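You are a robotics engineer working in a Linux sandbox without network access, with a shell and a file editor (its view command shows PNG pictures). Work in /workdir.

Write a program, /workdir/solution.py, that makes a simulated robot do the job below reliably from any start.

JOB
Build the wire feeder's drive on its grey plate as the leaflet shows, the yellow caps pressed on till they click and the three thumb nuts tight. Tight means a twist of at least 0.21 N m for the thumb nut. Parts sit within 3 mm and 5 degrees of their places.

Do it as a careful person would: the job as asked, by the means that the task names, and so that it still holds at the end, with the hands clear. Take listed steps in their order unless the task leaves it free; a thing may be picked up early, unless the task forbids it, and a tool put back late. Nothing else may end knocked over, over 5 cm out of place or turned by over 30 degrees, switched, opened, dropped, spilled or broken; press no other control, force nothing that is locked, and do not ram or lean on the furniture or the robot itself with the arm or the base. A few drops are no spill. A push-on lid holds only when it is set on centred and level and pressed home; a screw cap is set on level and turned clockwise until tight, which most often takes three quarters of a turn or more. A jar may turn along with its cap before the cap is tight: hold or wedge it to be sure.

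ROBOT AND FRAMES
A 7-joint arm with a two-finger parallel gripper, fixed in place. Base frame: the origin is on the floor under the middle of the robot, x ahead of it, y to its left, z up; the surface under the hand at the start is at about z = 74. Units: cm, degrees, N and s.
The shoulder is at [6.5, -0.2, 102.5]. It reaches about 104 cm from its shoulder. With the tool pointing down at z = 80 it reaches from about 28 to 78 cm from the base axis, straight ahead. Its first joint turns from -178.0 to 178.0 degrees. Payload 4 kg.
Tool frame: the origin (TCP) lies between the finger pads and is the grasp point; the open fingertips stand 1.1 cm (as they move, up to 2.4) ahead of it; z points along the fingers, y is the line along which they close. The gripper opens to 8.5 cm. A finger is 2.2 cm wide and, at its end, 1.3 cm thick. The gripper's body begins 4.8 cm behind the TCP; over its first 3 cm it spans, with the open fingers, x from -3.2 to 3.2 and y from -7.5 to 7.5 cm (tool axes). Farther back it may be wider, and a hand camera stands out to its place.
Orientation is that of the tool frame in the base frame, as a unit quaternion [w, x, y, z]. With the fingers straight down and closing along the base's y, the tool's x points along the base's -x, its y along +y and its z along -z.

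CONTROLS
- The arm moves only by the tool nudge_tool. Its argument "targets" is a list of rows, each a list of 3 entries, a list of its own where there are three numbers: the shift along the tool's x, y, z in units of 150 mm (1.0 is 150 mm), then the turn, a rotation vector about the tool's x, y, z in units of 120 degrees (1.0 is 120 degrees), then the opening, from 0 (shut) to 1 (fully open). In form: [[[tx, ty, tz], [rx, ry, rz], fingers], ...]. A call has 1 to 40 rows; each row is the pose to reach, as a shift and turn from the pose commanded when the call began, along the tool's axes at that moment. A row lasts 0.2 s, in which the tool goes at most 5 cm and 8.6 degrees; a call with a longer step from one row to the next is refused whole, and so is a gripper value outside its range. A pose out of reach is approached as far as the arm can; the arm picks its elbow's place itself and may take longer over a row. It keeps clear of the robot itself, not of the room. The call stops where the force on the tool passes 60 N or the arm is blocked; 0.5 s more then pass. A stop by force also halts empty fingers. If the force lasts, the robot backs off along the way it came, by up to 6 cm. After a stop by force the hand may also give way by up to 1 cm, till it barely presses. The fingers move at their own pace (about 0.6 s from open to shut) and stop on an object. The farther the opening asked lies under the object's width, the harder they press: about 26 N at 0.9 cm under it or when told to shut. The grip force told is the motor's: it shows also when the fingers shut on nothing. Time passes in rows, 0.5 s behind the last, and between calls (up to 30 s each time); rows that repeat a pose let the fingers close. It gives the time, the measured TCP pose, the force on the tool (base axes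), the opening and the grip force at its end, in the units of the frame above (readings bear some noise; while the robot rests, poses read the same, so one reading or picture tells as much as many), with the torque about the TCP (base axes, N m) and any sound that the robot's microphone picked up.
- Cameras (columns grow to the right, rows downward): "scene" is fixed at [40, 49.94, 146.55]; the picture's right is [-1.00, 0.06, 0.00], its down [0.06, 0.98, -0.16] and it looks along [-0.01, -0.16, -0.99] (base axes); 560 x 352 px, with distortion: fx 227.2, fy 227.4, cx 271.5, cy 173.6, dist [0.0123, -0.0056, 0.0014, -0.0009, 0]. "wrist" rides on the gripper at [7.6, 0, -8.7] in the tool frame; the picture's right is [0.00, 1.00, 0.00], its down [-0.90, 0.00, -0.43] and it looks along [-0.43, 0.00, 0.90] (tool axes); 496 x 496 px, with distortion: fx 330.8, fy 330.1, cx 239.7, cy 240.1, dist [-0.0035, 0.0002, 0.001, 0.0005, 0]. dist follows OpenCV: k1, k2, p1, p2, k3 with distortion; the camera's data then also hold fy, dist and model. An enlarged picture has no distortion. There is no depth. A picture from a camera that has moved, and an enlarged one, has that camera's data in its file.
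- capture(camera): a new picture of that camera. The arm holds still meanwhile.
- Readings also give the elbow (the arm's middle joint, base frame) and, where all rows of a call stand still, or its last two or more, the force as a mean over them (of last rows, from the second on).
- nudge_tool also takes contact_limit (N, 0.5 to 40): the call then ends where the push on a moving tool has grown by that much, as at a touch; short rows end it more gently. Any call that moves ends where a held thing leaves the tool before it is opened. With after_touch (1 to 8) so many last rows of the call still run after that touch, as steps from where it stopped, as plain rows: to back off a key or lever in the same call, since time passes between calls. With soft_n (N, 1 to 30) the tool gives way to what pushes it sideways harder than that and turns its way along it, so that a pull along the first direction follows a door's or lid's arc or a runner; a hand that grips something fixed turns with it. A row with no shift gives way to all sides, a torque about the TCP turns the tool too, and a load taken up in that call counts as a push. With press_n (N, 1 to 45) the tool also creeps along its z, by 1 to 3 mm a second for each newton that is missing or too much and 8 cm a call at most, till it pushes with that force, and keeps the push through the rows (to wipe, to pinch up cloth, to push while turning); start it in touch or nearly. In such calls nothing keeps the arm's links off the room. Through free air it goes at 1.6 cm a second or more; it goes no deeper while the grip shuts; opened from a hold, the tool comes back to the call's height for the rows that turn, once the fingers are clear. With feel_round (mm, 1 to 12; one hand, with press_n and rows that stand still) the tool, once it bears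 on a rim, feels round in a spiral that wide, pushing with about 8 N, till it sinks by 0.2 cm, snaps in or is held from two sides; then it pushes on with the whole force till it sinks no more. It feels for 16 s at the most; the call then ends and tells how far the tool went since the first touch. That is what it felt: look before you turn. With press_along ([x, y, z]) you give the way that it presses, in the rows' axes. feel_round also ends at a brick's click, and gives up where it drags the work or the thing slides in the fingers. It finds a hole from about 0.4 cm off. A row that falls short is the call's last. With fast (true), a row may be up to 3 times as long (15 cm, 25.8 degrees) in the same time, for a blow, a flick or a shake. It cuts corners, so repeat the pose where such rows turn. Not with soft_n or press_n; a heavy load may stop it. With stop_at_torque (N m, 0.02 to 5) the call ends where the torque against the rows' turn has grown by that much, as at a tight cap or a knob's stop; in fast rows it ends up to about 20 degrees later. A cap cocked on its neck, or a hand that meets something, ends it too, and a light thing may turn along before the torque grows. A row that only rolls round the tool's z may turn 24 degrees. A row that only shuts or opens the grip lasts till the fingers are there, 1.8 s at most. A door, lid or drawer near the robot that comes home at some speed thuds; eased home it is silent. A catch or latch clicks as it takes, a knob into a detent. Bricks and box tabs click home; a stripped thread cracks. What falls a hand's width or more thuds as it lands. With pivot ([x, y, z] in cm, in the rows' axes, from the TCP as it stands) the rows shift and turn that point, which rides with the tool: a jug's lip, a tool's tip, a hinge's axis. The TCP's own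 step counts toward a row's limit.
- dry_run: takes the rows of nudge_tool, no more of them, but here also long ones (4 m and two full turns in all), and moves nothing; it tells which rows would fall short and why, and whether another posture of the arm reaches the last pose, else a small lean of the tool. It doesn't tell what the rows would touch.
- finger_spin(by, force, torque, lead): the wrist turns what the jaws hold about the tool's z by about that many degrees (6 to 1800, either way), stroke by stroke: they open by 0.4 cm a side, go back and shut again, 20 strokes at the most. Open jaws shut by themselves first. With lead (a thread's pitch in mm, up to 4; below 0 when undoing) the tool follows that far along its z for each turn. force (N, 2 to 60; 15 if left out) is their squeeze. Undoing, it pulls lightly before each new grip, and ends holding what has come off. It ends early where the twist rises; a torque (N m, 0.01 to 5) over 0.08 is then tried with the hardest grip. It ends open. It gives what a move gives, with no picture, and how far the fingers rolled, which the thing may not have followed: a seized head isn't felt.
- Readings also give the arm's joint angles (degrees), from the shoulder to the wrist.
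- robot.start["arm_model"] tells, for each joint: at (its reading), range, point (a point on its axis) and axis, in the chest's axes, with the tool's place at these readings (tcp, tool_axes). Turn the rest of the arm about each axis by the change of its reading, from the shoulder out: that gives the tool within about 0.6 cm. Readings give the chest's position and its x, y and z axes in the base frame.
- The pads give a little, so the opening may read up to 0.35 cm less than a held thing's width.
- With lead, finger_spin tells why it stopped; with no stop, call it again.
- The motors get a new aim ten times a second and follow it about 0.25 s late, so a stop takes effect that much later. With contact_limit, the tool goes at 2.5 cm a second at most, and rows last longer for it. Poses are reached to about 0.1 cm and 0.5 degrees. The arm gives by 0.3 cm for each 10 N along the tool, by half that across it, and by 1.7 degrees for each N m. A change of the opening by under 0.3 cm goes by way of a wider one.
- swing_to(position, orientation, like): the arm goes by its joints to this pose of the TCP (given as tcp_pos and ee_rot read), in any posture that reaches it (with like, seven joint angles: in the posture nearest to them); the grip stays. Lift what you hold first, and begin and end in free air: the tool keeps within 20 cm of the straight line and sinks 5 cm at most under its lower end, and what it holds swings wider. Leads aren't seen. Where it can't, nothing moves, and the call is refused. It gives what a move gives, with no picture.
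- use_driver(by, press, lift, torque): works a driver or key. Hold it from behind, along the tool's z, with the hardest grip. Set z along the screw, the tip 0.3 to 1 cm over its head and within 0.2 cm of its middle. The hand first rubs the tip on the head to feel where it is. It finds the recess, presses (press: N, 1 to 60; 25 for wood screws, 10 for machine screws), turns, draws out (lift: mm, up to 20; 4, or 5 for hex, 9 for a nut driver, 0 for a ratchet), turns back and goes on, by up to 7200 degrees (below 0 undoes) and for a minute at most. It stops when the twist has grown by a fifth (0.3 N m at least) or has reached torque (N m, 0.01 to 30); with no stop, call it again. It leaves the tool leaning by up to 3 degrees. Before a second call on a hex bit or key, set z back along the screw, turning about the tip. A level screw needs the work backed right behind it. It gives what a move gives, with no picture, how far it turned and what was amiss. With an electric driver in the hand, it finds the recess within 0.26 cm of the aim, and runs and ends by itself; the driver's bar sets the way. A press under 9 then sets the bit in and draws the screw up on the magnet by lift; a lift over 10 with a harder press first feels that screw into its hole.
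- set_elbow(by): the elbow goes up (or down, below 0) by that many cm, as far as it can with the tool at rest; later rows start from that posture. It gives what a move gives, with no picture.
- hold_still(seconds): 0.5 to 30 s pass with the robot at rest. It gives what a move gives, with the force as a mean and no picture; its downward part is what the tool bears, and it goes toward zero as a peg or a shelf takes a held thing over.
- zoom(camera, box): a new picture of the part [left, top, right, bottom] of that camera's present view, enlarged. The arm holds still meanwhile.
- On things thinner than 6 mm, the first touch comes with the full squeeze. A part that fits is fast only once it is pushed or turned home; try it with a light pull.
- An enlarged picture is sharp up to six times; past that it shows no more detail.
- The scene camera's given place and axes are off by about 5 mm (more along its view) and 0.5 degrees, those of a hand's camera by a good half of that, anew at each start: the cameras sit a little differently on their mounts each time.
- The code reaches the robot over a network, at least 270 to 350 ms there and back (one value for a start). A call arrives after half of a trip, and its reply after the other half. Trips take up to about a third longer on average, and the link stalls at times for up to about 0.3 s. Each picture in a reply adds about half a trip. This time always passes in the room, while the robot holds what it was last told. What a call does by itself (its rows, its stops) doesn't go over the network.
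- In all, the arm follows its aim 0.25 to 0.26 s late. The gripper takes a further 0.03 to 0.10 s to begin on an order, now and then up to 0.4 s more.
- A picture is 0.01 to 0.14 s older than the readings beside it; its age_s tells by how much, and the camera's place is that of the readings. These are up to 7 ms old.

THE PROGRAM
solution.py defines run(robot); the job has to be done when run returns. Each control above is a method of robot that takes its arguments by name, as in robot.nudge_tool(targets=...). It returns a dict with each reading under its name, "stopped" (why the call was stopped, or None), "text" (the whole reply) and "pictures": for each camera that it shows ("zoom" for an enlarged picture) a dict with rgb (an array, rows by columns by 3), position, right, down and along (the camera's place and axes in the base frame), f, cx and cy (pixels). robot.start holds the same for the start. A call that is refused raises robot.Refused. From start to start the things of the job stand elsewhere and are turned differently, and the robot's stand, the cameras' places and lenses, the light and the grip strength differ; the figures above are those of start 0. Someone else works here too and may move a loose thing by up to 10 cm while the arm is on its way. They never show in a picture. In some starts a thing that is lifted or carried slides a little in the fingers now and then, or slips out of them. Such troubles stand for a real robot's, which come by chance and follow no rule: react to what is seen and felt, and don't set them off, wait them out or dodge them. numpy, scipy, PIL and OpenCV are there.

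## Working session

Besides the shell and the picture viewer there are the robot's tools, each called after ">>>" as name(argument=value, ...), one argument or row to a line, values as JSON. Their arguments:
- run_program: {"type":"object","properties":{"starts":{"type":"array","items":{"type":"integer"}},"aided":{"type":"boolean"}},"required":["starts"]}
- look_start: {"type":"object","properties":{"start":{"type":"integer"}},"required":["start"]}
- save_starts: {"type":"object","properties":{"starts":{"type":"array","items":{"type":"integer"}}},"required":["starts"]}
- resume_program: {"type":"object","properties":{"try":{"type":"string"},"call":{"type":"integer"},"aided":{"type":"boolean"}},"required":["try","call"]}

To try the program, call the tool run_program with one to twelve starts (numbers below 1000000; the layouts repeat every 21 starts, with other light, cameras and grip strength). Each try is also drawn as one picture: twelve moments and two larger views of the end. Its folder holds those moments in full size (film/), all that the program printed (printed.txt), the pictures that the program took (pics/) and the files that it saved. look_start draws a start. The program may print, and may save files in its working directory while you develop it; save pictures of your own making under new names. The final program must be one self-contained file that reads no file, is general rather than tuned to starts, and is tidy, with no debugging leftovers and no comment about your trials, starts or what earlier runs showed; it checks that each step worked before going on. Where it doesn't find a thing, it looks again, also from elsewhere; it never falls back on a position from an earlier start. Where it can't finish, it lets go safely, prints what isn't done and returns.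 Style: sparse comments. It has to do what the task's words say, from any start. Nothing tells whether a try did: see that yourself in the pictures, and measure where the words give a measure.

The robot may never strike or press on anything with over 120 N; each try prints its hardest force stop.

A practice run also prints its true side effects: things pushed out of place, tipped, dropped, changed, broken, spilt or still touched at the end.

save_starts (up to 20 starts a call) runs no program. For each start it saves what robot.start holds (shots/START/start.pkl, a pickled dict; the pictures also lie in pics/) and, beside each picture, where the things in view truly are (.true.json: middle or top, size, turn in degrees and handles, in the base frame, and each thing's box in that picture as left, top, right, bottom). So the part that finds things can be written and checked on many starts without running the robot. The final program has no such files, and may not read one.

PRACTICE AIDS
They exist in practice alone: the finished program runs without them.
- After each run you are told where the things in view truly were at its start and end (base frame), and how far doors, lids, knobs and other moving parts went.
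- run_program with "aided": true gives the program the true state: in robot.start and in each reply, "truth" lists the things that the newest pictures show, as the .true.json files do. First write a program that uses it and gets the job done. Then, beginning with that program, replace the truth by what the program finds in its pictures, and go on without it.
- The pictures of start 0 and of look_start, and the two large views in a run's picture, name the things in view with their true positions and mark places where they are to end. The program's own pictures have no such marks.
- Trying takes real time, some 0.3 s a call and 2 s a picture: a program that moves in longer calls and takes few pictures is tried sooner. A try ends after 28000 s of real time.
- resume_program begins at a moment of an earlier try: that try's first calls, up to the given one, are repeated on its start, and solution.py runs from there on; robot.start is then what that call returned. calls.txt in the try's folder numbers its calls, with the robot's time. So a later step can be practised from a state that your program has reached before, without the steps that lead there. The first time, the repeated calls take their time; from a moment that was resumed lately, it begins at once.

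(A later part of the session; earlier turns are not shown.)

```bash
cd /workdir && ls -la . src tmp && wc -l src/*.py && cat build.sh
```

```text
.:
total 212
drwxr-xr-x  9 agent agent  4096 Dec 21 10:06 .
drwxr-xr-x 22 root  root   4096 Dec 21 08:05 ..
-rw-r--r--  1 agent agent  3309 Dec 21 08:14 base.py
-rwxr-xr-x  1 agent agent   366 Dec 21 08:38 build.sh
-rw-r--r--  1 agent agent  1982 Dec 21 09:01 dev.py
-rw-r--r--  1 agent agent  4055 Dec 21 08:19 dev_fit.py
-rw-r--r--  1 agent agent    13 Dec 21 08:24 dev_hand.py
-rw-r--r--  1 agent agent 72185 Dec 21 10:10 lib.py
-rw-r--r--  1 agent agent   656 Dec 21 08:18 mont.py
drwxr-xr-x  2 agent agent  4096 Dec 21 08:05 pics
drwxr-xr-x 28 agent agent  4096 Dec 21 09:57 runs
drwxr-xr-x 22 agent agent  4096 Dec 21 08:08 shots
-rw-r--r--  1 agent agent 75104 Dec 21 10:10 solution.py
drwxr-xr-x  2 agent agent  4096 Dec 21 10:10 src
drwxr-xr-x  2 agent agent  4096 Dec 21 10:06 src_v1
drwxr-xr-x  3 agent agent  4096 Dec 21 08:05 start0
drwxr-xr-x  2 agent agent  4096 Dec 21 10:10 tmp

src:
total 92
drwxr-xr-x 2 agent agent  4096 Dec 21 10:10 .
drwxr-xr-x 9 agent agent  4096 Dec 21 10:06 ..
-rw-r--r-- 1 agent agent  8587 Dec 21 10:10 a_geom.py
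-rw-r--r-- 1 agent agent 11269 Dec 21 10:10 b_models.py
-rw-r--r-- 1 agent agent 15118 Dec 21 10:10 c_vision.py
-rw-r--r-- 1 agent agent  3407 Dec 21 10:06 d_kin.py
-rw-r--r-- 1 agent agent  5197 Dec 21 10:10 e_arm.py
-rw-r--r-- 1 agent agent  8716 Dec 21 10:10 f_cell.py
-rw-r--r-- 1 agent agent  7990 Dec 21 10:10 g_plan.py
-rw-r--r-- 1 agent agent 11887 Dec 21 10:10 h_job.py

tmp:
total 5244
drwxr-xr-x 2 agent agent    4096 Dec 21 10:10 .
drwxr-xr-x 9 agent agent    4096 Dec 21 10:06 ..
-rw-r--r-- 1 agent agent  603914 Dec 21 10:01 a.png
-rw-r--r-- 1 agent agent    2534 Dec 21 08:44 cal.pkl
-rw-r--r-- 1 agent agent    2327 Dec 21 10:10 dbg.py
-rw-r--r-- 1 agent agent     588 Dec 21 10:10 exp.py
-rw-r--r-- 1 agent agent    1665 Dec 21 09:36 exp_nut.py
-rw-r--r-- 1 agent agent    4577 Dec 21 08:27 fitparts.py
-rw-r--r-- 1 agent agent    1966 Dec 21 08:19 fitplate.py
-rw-r--r-- 1 agent agent    2183 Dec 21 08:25 fitplate2.py
-rw-r--r-- 1 agent agent 2343360 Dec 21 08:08 m0.png
-rw-r--r-- 1 agent agent 2296309 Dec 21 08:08 m1.png
-rw-r--r-- 1 agent agent    1707 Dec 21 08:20 plate.pkl
-rw-r--r-- 1 agent agent    2619 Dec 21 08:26 plate2.pkl
-rw-r--r-- 1 agent agent    3362 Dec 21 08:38 plates.pkl
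-rw-r--r-- 1 agent agent    1067 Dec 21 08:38 t1.py
-rw-r--r-- 1 agent agent     479 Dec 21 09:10 t10.py
-rw-r--r-- 1 agent agent    1040 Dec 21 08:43 t2.py
-rw-r--r-- 1 agent agent     848 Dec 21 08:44 t3.py
-rw-r--r-- 1 agent agent     857 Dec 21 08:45 t4.py
-rw-r--r-- 1 agent agent    1074 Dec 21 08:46 t5.py
-rw-r--r-- 1 agent agent     620 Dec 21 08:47 t6.py
-rw-r--r-- 1 agent agent    1188 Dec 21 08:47 t7.py
-rw-r--r-- 1 agent agent    1418 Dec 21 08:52 t8.py
-rw-r--r-- 1 agent agent    1404 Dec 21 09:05 t9.py
-rw-r--r-- 1 agent agent     421 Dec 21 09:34 u1.py
-rw-r--r-- 1 agent agent     401 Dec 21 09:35 u2.py
-rw-r--r-- 1 agent agent     315 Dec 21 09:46 u3.py
-rw-r--r-- 1 agent agent     705 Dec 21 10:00 u4.py
-rw-r--r-- 1 agent agent     164 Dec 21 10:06 u5.py
-rw-r--r-- 1 agent agent     337 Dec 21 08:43 v1.py
  239 src/a_geom.py
  230 src/b_models.py
  286 src/c_vision.py
   69 src/d_kin.py
  111 src/e_arm.py
  160 src/f_cell.py
  142 src/g_plan.py
  244 src/h_job.py
 1481 total
#!/bin/sh
# usage: build.sh [extra files...] ; concatenates src modules
cd /workdir
python3 - "$@" <<'PY'
import glob,sys
parts=[open(f).read().strip('\n') for f in sorted(glob.glob('src/[a-z]_*.py'))+sys.argv[1:]]
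txt='\n\n\n'.join(parts)+'\n'
open('solution.py','w').write(txt)
open('lib.py','w').write('\n\n\n'.join(parts[:len(parts)-len(sys.argv[1:])])+'\n')
PY
```

```bash
cd /workdir && cat src/a_geom.py src/b_models.py
```

```text
import math
from dataclasses import dataclass, replace
from functools import cached_property, lru_cache
from itertools import islice, takewhile

import cv2
import numpy as np
from scipy.spatial import ConvexHull
from scipy.spatial.transform import Rotation

X, Y, Z = np.eye(3)


# ---------------------------------------------------------------- poses (4 x 4, cm and degrees)

def pose(at=(0, 0, 0), turn=(0, 0, 0)):
    T = np.eye(4)
    T[:3, :3] = Rotation.from_rotvec(turn, degrees=True).as_matrix()
    T[:3, 3] = at
    return T


def flat(x, y, z, yaw=0.0):
    return pose((x, y, z), (0, 0, yaw))


def frame(at, axes):
    T = np.eye(4)
    T[:3, :3] = Rotation.from_matrix(axes).as_matrix()
    T[:3, 3] = at
    return T


def inv(T):
    return np.linalg.inv(T)


def apply(T, points):
    return np.asarray(points) @ T[:3, :3].T + T[:3, 3]


def turn_of(T):
    return Rotation.from_matrix(T[:3, :3]).as_rotvec(degrees=True)


def heading(v):
    return math.degrees(math.atan2(v[1], v[0]))


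def wrap(angle, period=360.0):
    return (angle + period / 2) % period - period / 2


def norm(v):
    return float(np.linalg.norm(v))


def unit(v):
    return np.asarray(v) / (np.linalg.norm(v, axis=-1, keepdims=True) + 1e-12)


def between(a, b):
    return math.degrees(math.acos(np.clip(unit(a) @ unit(b), -1, 1)))


def turn_between(a, b):
    axis = np.cross(a, b)
    return (unit(axis) if norm(axis) > 1e-6 else X) * between(a, b)


def shifted(T, by):
    return pose(by) @ T


def backed(T, by):
    return T @ pose((0, 0, -by))


def blend(A, B, share):
    step = inv(A) @ B
    return A @ pose(step[:3, 3] * share, turn_of(step) * share)


def tool_axes(yaw, lean=0.0):
    """Fingers down with the camera's side toward yaw; lean tips the fingers toward that side."""
    return flat(0, 0, 0, yaw) @ pose(turn=(0, -lean, 0)) @ np.diag([1.0, -1, -1, 1])


# ---------------------------------------------------------------- shapes

class Shape:
    """Convex solids, with sample points on their sharp edges and the cones that give round outlines."""

    def __init__(self, spacing=0.2):
        self.spacing = spacing
        self.solids, self.planes, self.cones = [], [], []
        self.points, self.tangents = np.zeros((0, 3)), np.zeros((0, 3))

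    def _steps(self, length):
        n = max(1, round(length / self.spacing))
        return (np.arange(n)[:, None] + 0.5) / n

    def _add(self, points, tangents):
        self.points = np.vstack([self.points, points])
        self.tangents = np.vstack([self.tangents, np.broadcast_to(tangents, points.shape)])

    @staticmethod
    def _spokes(axis, n):
        u = unit(np.cross(axis, X if abs(axis[0]) < 0.9 else Y))
        a = np.arange(n)[:, None] * 2 * np.pi / n
        return u * np.cos(a) + np.cross(axis, u) * np.sin(a)

    def solid(self, corners):
        self.solids.append(np.array(corners, float))
        self.planes.append(np.unique(ConvexHull(corners).equations.round(5), axis=0))
        return self

    def line(self, a, b):
        a, b = np.array(a, float), np.array(b, float)
        self._add(a + (b - a) * self._steps(norm(b - a)), unit(b - a))
        return self

    def loop(self, outline, z):
        for a, b in zip(outline, outline[1:] + outline[:1]):
            self.line((*a, z), (*b, z))
        return self

    def ring(self, centre, radius, axis=Z):
        spokes = self._spokes(axis, max(12, round(2 * np.pi * radius / self.spacing)))
        self._add(centre + radius * spokes, np.cross(axis, spokes))
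        return self

    def prism(self, outline, z0, z1, edges=True):
        if edges:
            self.loop(outline, z0).loop(outline, z1)
            for p in outline:
                self.line((*p, z0), (*p, z1))
        return self.solid([(*p, z) for p in outline for z in (z0, z1)])

    def box(self, x0, x1, y0, y1, z0, z1, edges=True):
        return self.prism(rectangle(x0, x1, y0, y1), z0, z1, edges)

    def turned(self, base, profile, rings=None, axis=Z, outline=True):
        """A convex body of revolution; profile holds (height, radius), rings which of them show as edges."""
        base, spokes = np.array(base, float), self._spokes(axis, 16)
        self.solid(np.vstack([base + h * axis + r * spokes for h, r in profile]))
        for k in range(len(profile)) if rings is None else rings:
            self.ring(base + profile[k][0] * axis, profile[k][1], axis)
        for (h0, r0), (h1, r1) in zip(profile, profile[1:]):
            if outline and h1 - h0 > 0.25:
                self.cones.append((base + h0 * axis, axis, h1 - h0, r0, r1))
        return self

    def edges(self, eye):
        """Points and tangents of the edges and outlines that can be seen from eye."""
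        points, tangents = [self.points], [self.tangents]
        for base, axis, length, r0, r1 in self.cones:
            v = eye - base
            out = v - (v @ axis) * axis
            c = (r0 + (r1 - r0) / length * (v @ axis)) / (norm(out) + 1e-9)
            if abs(c) > 0.98:
                continue
            for side in (-1, 1):
                spoke = c * unit(out) + side * math.sqrt(1 - c * c) * np.cross(axis, unit(out))
                a, b = base + r0 * spoke, base + length * axis + r1 * spoke
                points.append(a + (b - a) * self._steps(length))
                tangents.append(np.broadcast_to(unit(b - a), points[-1].shape))
        points, tangents = np.vstack(points), np.vstack(tangents)
        seen = ~self.hides(points, eye)
        return points[seen], tangents[seen]

    def hides(self, points, eye, grow=-0.015):
        hidden = np.zeros(len(points), bool)
        for planes in self.planes:
            start = points @ planes[:, :3].T + planes[:, 3] - grow
            end = planes[:, :3] @ eye + planes[:, 3] - grow
            t = start / np.where(start == end, 1e-12, start - end)
            enter = np.where(start > 0, np.where(end > 0, 2, t), 0).max(1)
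            leave = np.where((start <= 0) & (end > 0), t, 1).min(1)
            hidden |= enter < leave
        return hidden

    def distance(self, points):
        """A lower bound of the points' least distance to the shape, below zero inside it; at most 3."""
        low, high = self.corners.min(0) - 3, self.corners.max(0) + 3
        points = points[((points > low) & (points < high)).all(1)]
        return min((points @ p[:, :3].T + p[:, 3]).max(1).min(initial=3.0) for p in self.planes)

    @cached_property
    def corners(self):
        return np.vstack(self.solids)

    @cached_property
    def skin(self):
        """Points all over the surface, closer together on small solids."""
        found = []
        for solid in self.solids:
            spacing = max(0.3, np.ptp(solid, axis=0).max() / 14)
            a, b = (m.ravel() / 16 for m in np.indices((17, 17)))
            weights = np.c_[a, b, 1 - a - b][a + b <= 1]
            points = np.vstack([solid, *(weights @ solid[ConvexHull(solid).simplices])])
            found.append(points[np.unique(np.round(points / spacing), axis=0, return_index=True)[1]])
        return np.vstack(found)

    @cached_property
    def middle(self):
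        return (self.corners.min(0) + self.corners.max(0)) / 2

    @cached_property
    def radius(self):
        return np.linalg.norm(self.corners - self.middle, axis=1).max()

    @cached_property
    def centre_of_mass(self):
        volumes = [ConvexHull(solid).volume for solid in self.solids]
        return np.average([solid.mean(0) for solid in self.solids], axis=0, weights=volumes)

    @cached_property
    def rests(self):
        """The directions that can point up when it lies on a table, the most upright first."""
        corners, found = self.corners - self.centre_of_mass, [Z]
        for up in sorted(-ConvexHull(corners).equations[:, :3], key=lambda up: -(corners @ up).min()):
            tipped = unit(up + 0.15 * self._spokes(up, 12))
            if (corners @ tipped.T).min(0).max() < (corners @ up).min() and all(between(up, other) > 12 for other in found):
                found.append(up)
        return np.array(sorted(found, key=lambda up: -up[2]))

    def lying(self, up):
        """Its pose on the level z = 0 with that direction up and its middle over the origin."""
        T = pose(turn=turn_between(up, Z))
        return shifted(T, -np.r_[apply(T, self.middle)[:2], apply(T, self.corners)[:, 2].min()])


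def rectangle(x0, x1, y0, y1):
    return [(x0, y0), (x1, y0), (x1, y1), (x0, y1)]


def circle(centre, radius):
    return np.array([apply(flat(*centre, yaw), (radius, 0, 0)) for yaw in range(0, 360, 30)])
# ---------------------------------------------------------------- the kit

def gear_shape(disc, disc_top, hub, top, bore):
    shape = Shape().turned((0, 0, 0), [(0, disc), (disc_top, disc)], rings=[], outline=False)
    return shape.turned((0, 0, 0), [(disc_top, hub), (top, hub)]).ring(top * Z, bore).ring(0 * Z, bore)


def roll_shape(radius):
    shape = Shape().turned((0, 0, 0), [(0, radius - 0.1), (0.1, radius), (1.9, radius), (2.0, radius - 0.1)], [1, 2, 3])
    return shape.ring(2.0 * Z, 0.61).ring(1.92 * Z, 0.53).ring(0 * Z, 0.61)


def guide_shape(kind):
    shape = Shape().box(-0.88, 0.88, -0.78, 0.78, 0, 3.98)
    nose = [(0.88, 0.4), (1.6, 0.4), (2.6, 0.18)]
    if kind != "outlet":
        shape.turned(3 * Z, nose, [2], X)
    if kind != "inlet":
        shape.turned(3 * Z, nose, [2], -X)
    if kind == "inlet":
        shape.turned(3 * Z, [(0.88, 0.4), (1.4, 0.4)], [], -X).turned(3 * Z, [(1.4, 0.4), (2.4, 0.9)], [1], -X)
    if kind == "outlet":
        shape.turned(3 * Z, [(1.0, 0.65), (1.6, 0.65)], [], X, outline=False)
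        shape.turned(3 * Z, [(1.6, 0.4), (2.75, 0.4)], [1], X)
    return shape


def arm_shape(side):
    shape = Shape()
    for x0, x1, top in ((-1.1, 6.5, 1.8), (6.5, 7.5, 0.65), (7.5, 8.2, 1.8)):
        shape.box(*sorted((side * x0, side * x1)), -1, 1, 0, top)
    boss = [(-1.1, -1), (-1.1, -4.75), (-0.47, -5.4), (0.47, -5.4), (1.1, -4.75), (1.1, -1)]
    shape.prism([(side * 2.2 + x, y) for x, y in boss], 0, 1.8)
    axle = (side * 2.2, -4.3, 0)
    shape.turned(axle, [(1.8, 0.8), (1.97, 0.8)]).turned(axle, [(1.97, 0.5), (4.15, 0.5)])
    shape.turned(axle, [(4.15, 0.4), (4.8, 0.4), (5.0, 0.3)], [2])
    for z in (0, 1.8):
        shape.ring(z * Z, 0.55).ring(side * 4.6 * X + z * Z, 0.47)
    return shape


def cap_shape():
    return Shape(0.15).turned((0, 0, 0), [(0, 0.93), (1.05, 0.95), (1.35, 0.95), (1.62, 0.72)], [0, 1, 2]).ring(0 * Z, 0.5)


def nut_shape():
    shape = Shape(0.15).turned((0, 0, 0), [(0.3, 1.47), (1.95, 1.47), (2.13, 1.31)], [2])
    return shape.turned((0, 0, 0), [(0, 1.0), (0.3, 1.0)], [], outline=False).ring(0 * Z, 0.45)


def lever_shape():
    shape = Shape().turned((0, 0, 0), [(0, 0.89), (2.12, 0.89)]).ring(2.12 * Z, 0.44).ring(0 * Z, 0.44)
    shape.turned(1.1 * Z, [(0.89, 0.35), (4.8, 0.35)], [], Y).turned(1.1 * Z, [(4.8, 0.7), (5.9, 0.7)], [0], Y)
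    return shape.turned(1.1 * Z, [(5.9, 0.83), (6.2, 1.12), (8.5, 1.12), (8.8, 0.83)], [0, 3], Y)


def bridge_shape():
    shape = Shape().box(-3, 3, -1, 1, 0, 1.02)
    for x, radius in ((-1.8, 0.55), (0, 0.46), (1.8, 0.55)):
        shape.ring(x * X, radius).ring(x * X + 1.02 * Z, radius)
    return shape


def plate_shape():
    """The bare plate; its frame has the middle pocket at the origin and the labels toward -y."""
    shape = Shape(0.3).box(-11.35, 11.35, -6.4, 10.8, -1.5, 0, edges=False)
    shape.box(-11, 11, -6, 10.4, -PLATE_HEIGHT, -1.5, edges=False).box(-2.7, 2.7, 10, 12.4, -PLATE_HEIGHT, -1.2, edges=False)
    for x in (-8.3, 0, 8.3):
        shape.box(x - 1.235, x + 1.235, -1.135, 1.135, 0, 1.0).loop(rectangle(x - 0.93, x + 0.93, -0.83, 0.83), 1.0)
    pins = [(0, -3.55, 0.4, 0, 2.45), (0, 6.2, 0.4, 0, 4.23)]
    for side in (-1, 1):
        shape.box(side * 10 - 2.1, side * 10 + 2.1, -7.5, 12.0, -PLATE_HEIGHT, 0.7 - PLATE_HEIGHT, edges=False)
        shape.loop(rectangle(side * 9 - 2.01, side * 9 + 2.01, -5.655, -4.335), 0)
        shape.turned((side * 4, -2.05, 0), [(0, 0.5), (3.95, 0.5)], [])
        pins += [(side * 4, -2.05, 0.4, 3.95, 5.32), (side * 1.8, 6.2, 0.5, 0, 2.57),
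                 (side * 6.4, 6.2, 0.4, 0, 1.65), (side * 8.8, 2.8, 0.4, 0, 2.4)]
    for x, y, radius, foot, top in pins:
        shape.turned((x, y, 0), [(foot, radius), (top - 0.2, radius), (top, radius - 0.1)], [2])
    return shape


def finger_tip(opening):
    """How far the tips stand ahead of the TCP; the fingers ride on links, so they advance as they shut."""
    return math.sqrt(5.75 ** 2 - (opening / 2 - 0.57) ** 2) - 3.3


@lru_cache(None)
def hand_shape(opening):
    shape = Shape()
    y, tip = opening / 2, finger_tip(opening)
    crank = math.radians(40) - math.asin((y - 0.57) / 5.75)
    elbow = (3.06 + 3.2 * math.cos(crank - 0.12), -8.35 + 3.2 * math.sin(crank - 0.12))
    heel = [(y + 2.7, tip - 4.45), (y + 3.3, tip - 4.9), (y + 3.3, tip - 5.9), (y + 1.9, tip - 5.9)]
    pieces = [(1.1, [(y, tip), (y + 0.65, tip), (y + 1.3, tip - 0.65), (y + 1.3, tip - 3.8), (y, tip - 3.8)]),
              (1.35, [(y, tip - 3.7), (y + 1.5, tip - 3.7), (y, tip - 5.1)] + heel),
              (1.35, heel + [(elbow[0] + 0.8, elbow[1] + 0.5), (elbow[0] + 0.8, elbow[1] - 0.8), (3.0, -9.3)]),
              (1.95, [(y + 0.1, tip - 3.9), (y + 1.4, tip - 3.9), (2.2, -8.0), (0.7, -7.5)])]
    for side in (-1, 1):
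        for half, outline in pieces:
            shape.solid([(x, side * y, z) for y, z in outline for x in (-half, half)])
    return shape.box(-3.2, 3.2, -4.3, 4.3, -9.4, -5.8)


def wrist_shape():
    shape = Shape().box(-5.5, 10, -1.6, 1.6, -12.5, -8.4).turned((0, 0, 0), [(-14, 4.3), (-7.5, 3.9)])
    return shape.turned((1.5, 0, 0), [(-32, 6.6), (-13.8, 6.6)])


class Pinch:
    """Where both pads can bear, as a value or a range for x, y and z: two flat faces, or the axis of a round part."""

    def __init__(self, width, *spans):
        self.width = width
        lengths = np.array([np.ptp(span) for span in spans])
        ticks = [np.linspace(np.min(span), np.max(span), 1 + math.ceil(length / 0.15)) for span, length in zip(spans, lengths)]
        self.patch = np.stack(np.meshgrid(*ticks), -1).reshape(-1, 3)
        self.size = max(1.0, lengths[lengths > 0].prod())
        across = np.eye(3)[lengths == 0]
        angles = np.radians(np.arange(0, 360, 180 if len(across) == 1 else 15))
        self.axes = np.outer(np.cos(angles), across[0]) + np.outer(np.sin(angles), across[-1])


@dataclass(eq=False)
class Grasp:
    width: float
    hold: np.ndarray            # the tool's pose on the part
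    opening: float = 0.0
    rest: np.ndarray = None     # the side up with which the part is then set down; None if it is fitted


@dataclass(eq=False)
class Kind:
    name: str
    shape: Shape
    tone: tuple     # log red/green, log blue/green and log green, less those of the table
    period: float   # the turn after which it looks the same again; 0 if it is round
    grasps: list    # those to fit it with
    pinches: list   # those to fetch it or turn it over with
    reversible: bool = False

    @cached_property
    def sides(self):
        """The ways it can lie that look different."""
        found = {}
        for up in self.shape.rests:
            turn = round(wrap(heading(up) + 1, self.period) / 12) if self.period and abs(up[2]) < 0.99 else 0
            if up[2] > -0.1 or not self.reversible:
                found.setdefault((round(between(up, Z) / 12), turn), up)
        return list(found.values())


@dataclass(eq=False)
class Thing:
    kind: Kind
    T: np.ndarray

    @property
    def middle(self):
        return apply(self.T, self.kind.shape.middle)

    @property
    def tilt(self):
        return between(self.T[:3, 2], Z)


@dataclass(eq=False)
class Step:
    kind: Kind
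    place: np.ndarray   # in the plate's frame
    depth: float        # how far it goes down its pin or pocket


def from_above(width, tips, headings=range(0, 360, 15), x=0.0, aside=0.0):
    """Grasps with the finger tips at that height on the part."""
    return [Grasp(width, flat(x, 0, tips + finger_tip(width)) @ tool_axes(yaw) @ pose((aside, 0, 0))) for yaw in headings]


def disc_pinches(diameter, low, high, height):
    return [Pinch(diameter, 0, 0, (low, high)), Pinch(height, (-0.7, 0.7), (-0.7, 0.7), height / 2)]


def guide_kind(name, tone, period, left, right):
    pinches = [Pinch(1.56, (-0.8, 0.8), 0, (0.1, 3.9)), Pinch(right - left, (left + right) / 2, (-0.25, 0.25), (2.75, 3.25)),
               Pinch(3.98, (-0.8, 0.8), (-0.7, 0.7), 2.0)]
    return Kind(f"{name} guide", guide_shape(name), tone, period, from_above(1.56, 2.5, (0, 180)), pinches)


def arm_kind(colour, tone, side):
    pinches = [Pinch(2.0, (side * 3.4, side * 6.5), 0, (0, 1.8)), Pinch(2.0, (-1.1, 1.1), 0, (0, 1.8)),
               Pinch(2.2, side * 2.2, (-4.7, -1.1), (0, 1.8)), Pinch(1.0, side * 2.2, -4.3, (2.0, 4.1)),
               Pinch(1.8, (side * -1.1, side * 6.5), (-1, 1), 0.9), Pinch(1.8, (side * 1.1, side * 3.3), (-3.4, -1), 0.9)]
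    return Kind(f"{colour} arm", arm_shape(side), tone, 360, from_above(2.0, 0.35, (0, 180), side * 4.8), pinches)


TABLE_HEIGHT, PLATE_HEIGHT = 74.0, 7.0
STEEL, BRASS = (-0.19, 0.27, 0.0), (0.06, -0.59, -0.2)
LEAFLET = Shape().solid([(x, y, z) for x in (-21.2, 21.2) for y, z in ((0, 0), (0, 0.4), (15.2, 26.8), (16.5, 26.8), (19.3, 0))])
PLATE, WRIST, TABLE = plate_shape(), wrist_shape(), Shape().box(-200, 200, -200, 200, -9, 0, edges=False)
KINDS = {kind.name: kind for kind in (
    Kind("gear", gear_shape(2.45, 1.3, 1.2, 1.98, 0.53), STEEL, 0, from_above(4.7, 0.3),
         disc_pinches(4.7, 0, 1.3, 1.98) + [Pinch(2.4, 0, 0, (1.3, 2.0))]),
    Kind("pinion", gear_shape(1.83, 1.25, 1.0, 2.48, 0.43), BRASS, 0, from_above(2.0, 1.5),
         disc_pinches(3.55, 0, 1.25, 2.48) + [Pinch(2.0, 0, 0, (1.25, 2.48))]),
    guide_kind("inlet", (-0.13, 0.2, 0.4), 360, -2.4, 2.6),
    guide_kind("centre", (-0.83, -0.16, -0.3), 180, -2.6, 2.6),
    guide_kind("outlet", BRASS, 360, -2.6, 2.75),
    Kind("drive roll", roll_shape(2.0), (-0.05, -0.41, 0.0), 0, from_above(4.0, 0.6), disc_pinches(4.0, 0.1, 1.9, 2.0), True),
    arm_kind("red", (0.82, 0.19, -0.7), -1),
    arm_kind("blue", (-0.49, 0.8, -0.4), 1),
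    Kind("bridge", bridge_shape(), STEEL, 180, from_above(2.0, 0.25, (0, 180)),
         [Pinch(2.0, (-3, 3), 0, (0, 1)), Pinch(6.0, 0, (-1, 1), (0, 1)), Pinch(1.0, (-3, 3), (-1, 1), 0.5)], True),
    Kind("pressure roll", roll_shape(1.8), (-0.23, 0.36, -1.2), 0, from_above(3.55, 0.9, aside=0.4),
         disc_pinches(3.55, 0.1, 1.9, 2.0), True),
    Kind("cap", cap_shape(), (0.05, -0.95, 0.2), 0, from_above(1.9, 0.35), disc_pinches(1.9, 0, 1.35, 1.6)),
    Kind("lever", lever_shape(), (-0.19, 0.28, -0.45), 360,
         [grasp for tips in (0.5, 0.9, 1.3) for grasp in from_above(1.8, tips, (70, 90, 110, 250, 270, 290))],
         [Pinch(2.2, 0, (6.2, 8.5), 1.1), Pinch(0.7, 0, (1.0, 4.7), 1.1), Pinch(1.8, 0, 0, (0, 2.1))], True),
    Kind("nut", nut_shape(), (-0.2, 0.31, -0.9), 0, from_above(2.9, 0.7), disc_pinches(2.9, 0.3, 1.95, 2.15)),
)}

STEPS = [Step(KINDS[name], flat(x, y, z), depth) for name, x, y, z, depth in (
    ("gear", -4, -2.05, 0, 5.3), ("gear", 4, -2.05, 0, 5.3), ("pinion", 0, -3.55, 0, 2.45),
    ("inlet guide", -8.3, 0, 0, 1.0), ("centre guide", 0, 0, 0, 1.0), ("outlet guide", 8.3, 0, 0, 1.0),
    ("drive roll", -4, -2.05, 2, 3.3), ("drive roll", 4, -2.05, 2, 3.3),
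    ("red arm", -1.8, 6.2, 0, 2.55), ("blue arm", 1.8, 6.2, 0, 2.55), ("bridge", 0, 6.2, 1.8, 2.4),
    ("pressure roll", -4, 1.9, 2, 3.0), ("pressure roll", 4, 1.9, 2, 3.0),
    ("cap", -4, 1.9, 4, 1.0), ("cap", 4, 1.9, 4, 1.0),
    ("lever", -8.8, 2.8, 0, 2.4), ("lever", 8.8, 2.8, 0, 2.4),
    ("nut", -4, -2.05, 4, 1.3), ("nut", 4, -2.05, 4, 1.3), ("nut", 0, 6.2, 2.8, 1.4),
)]
```

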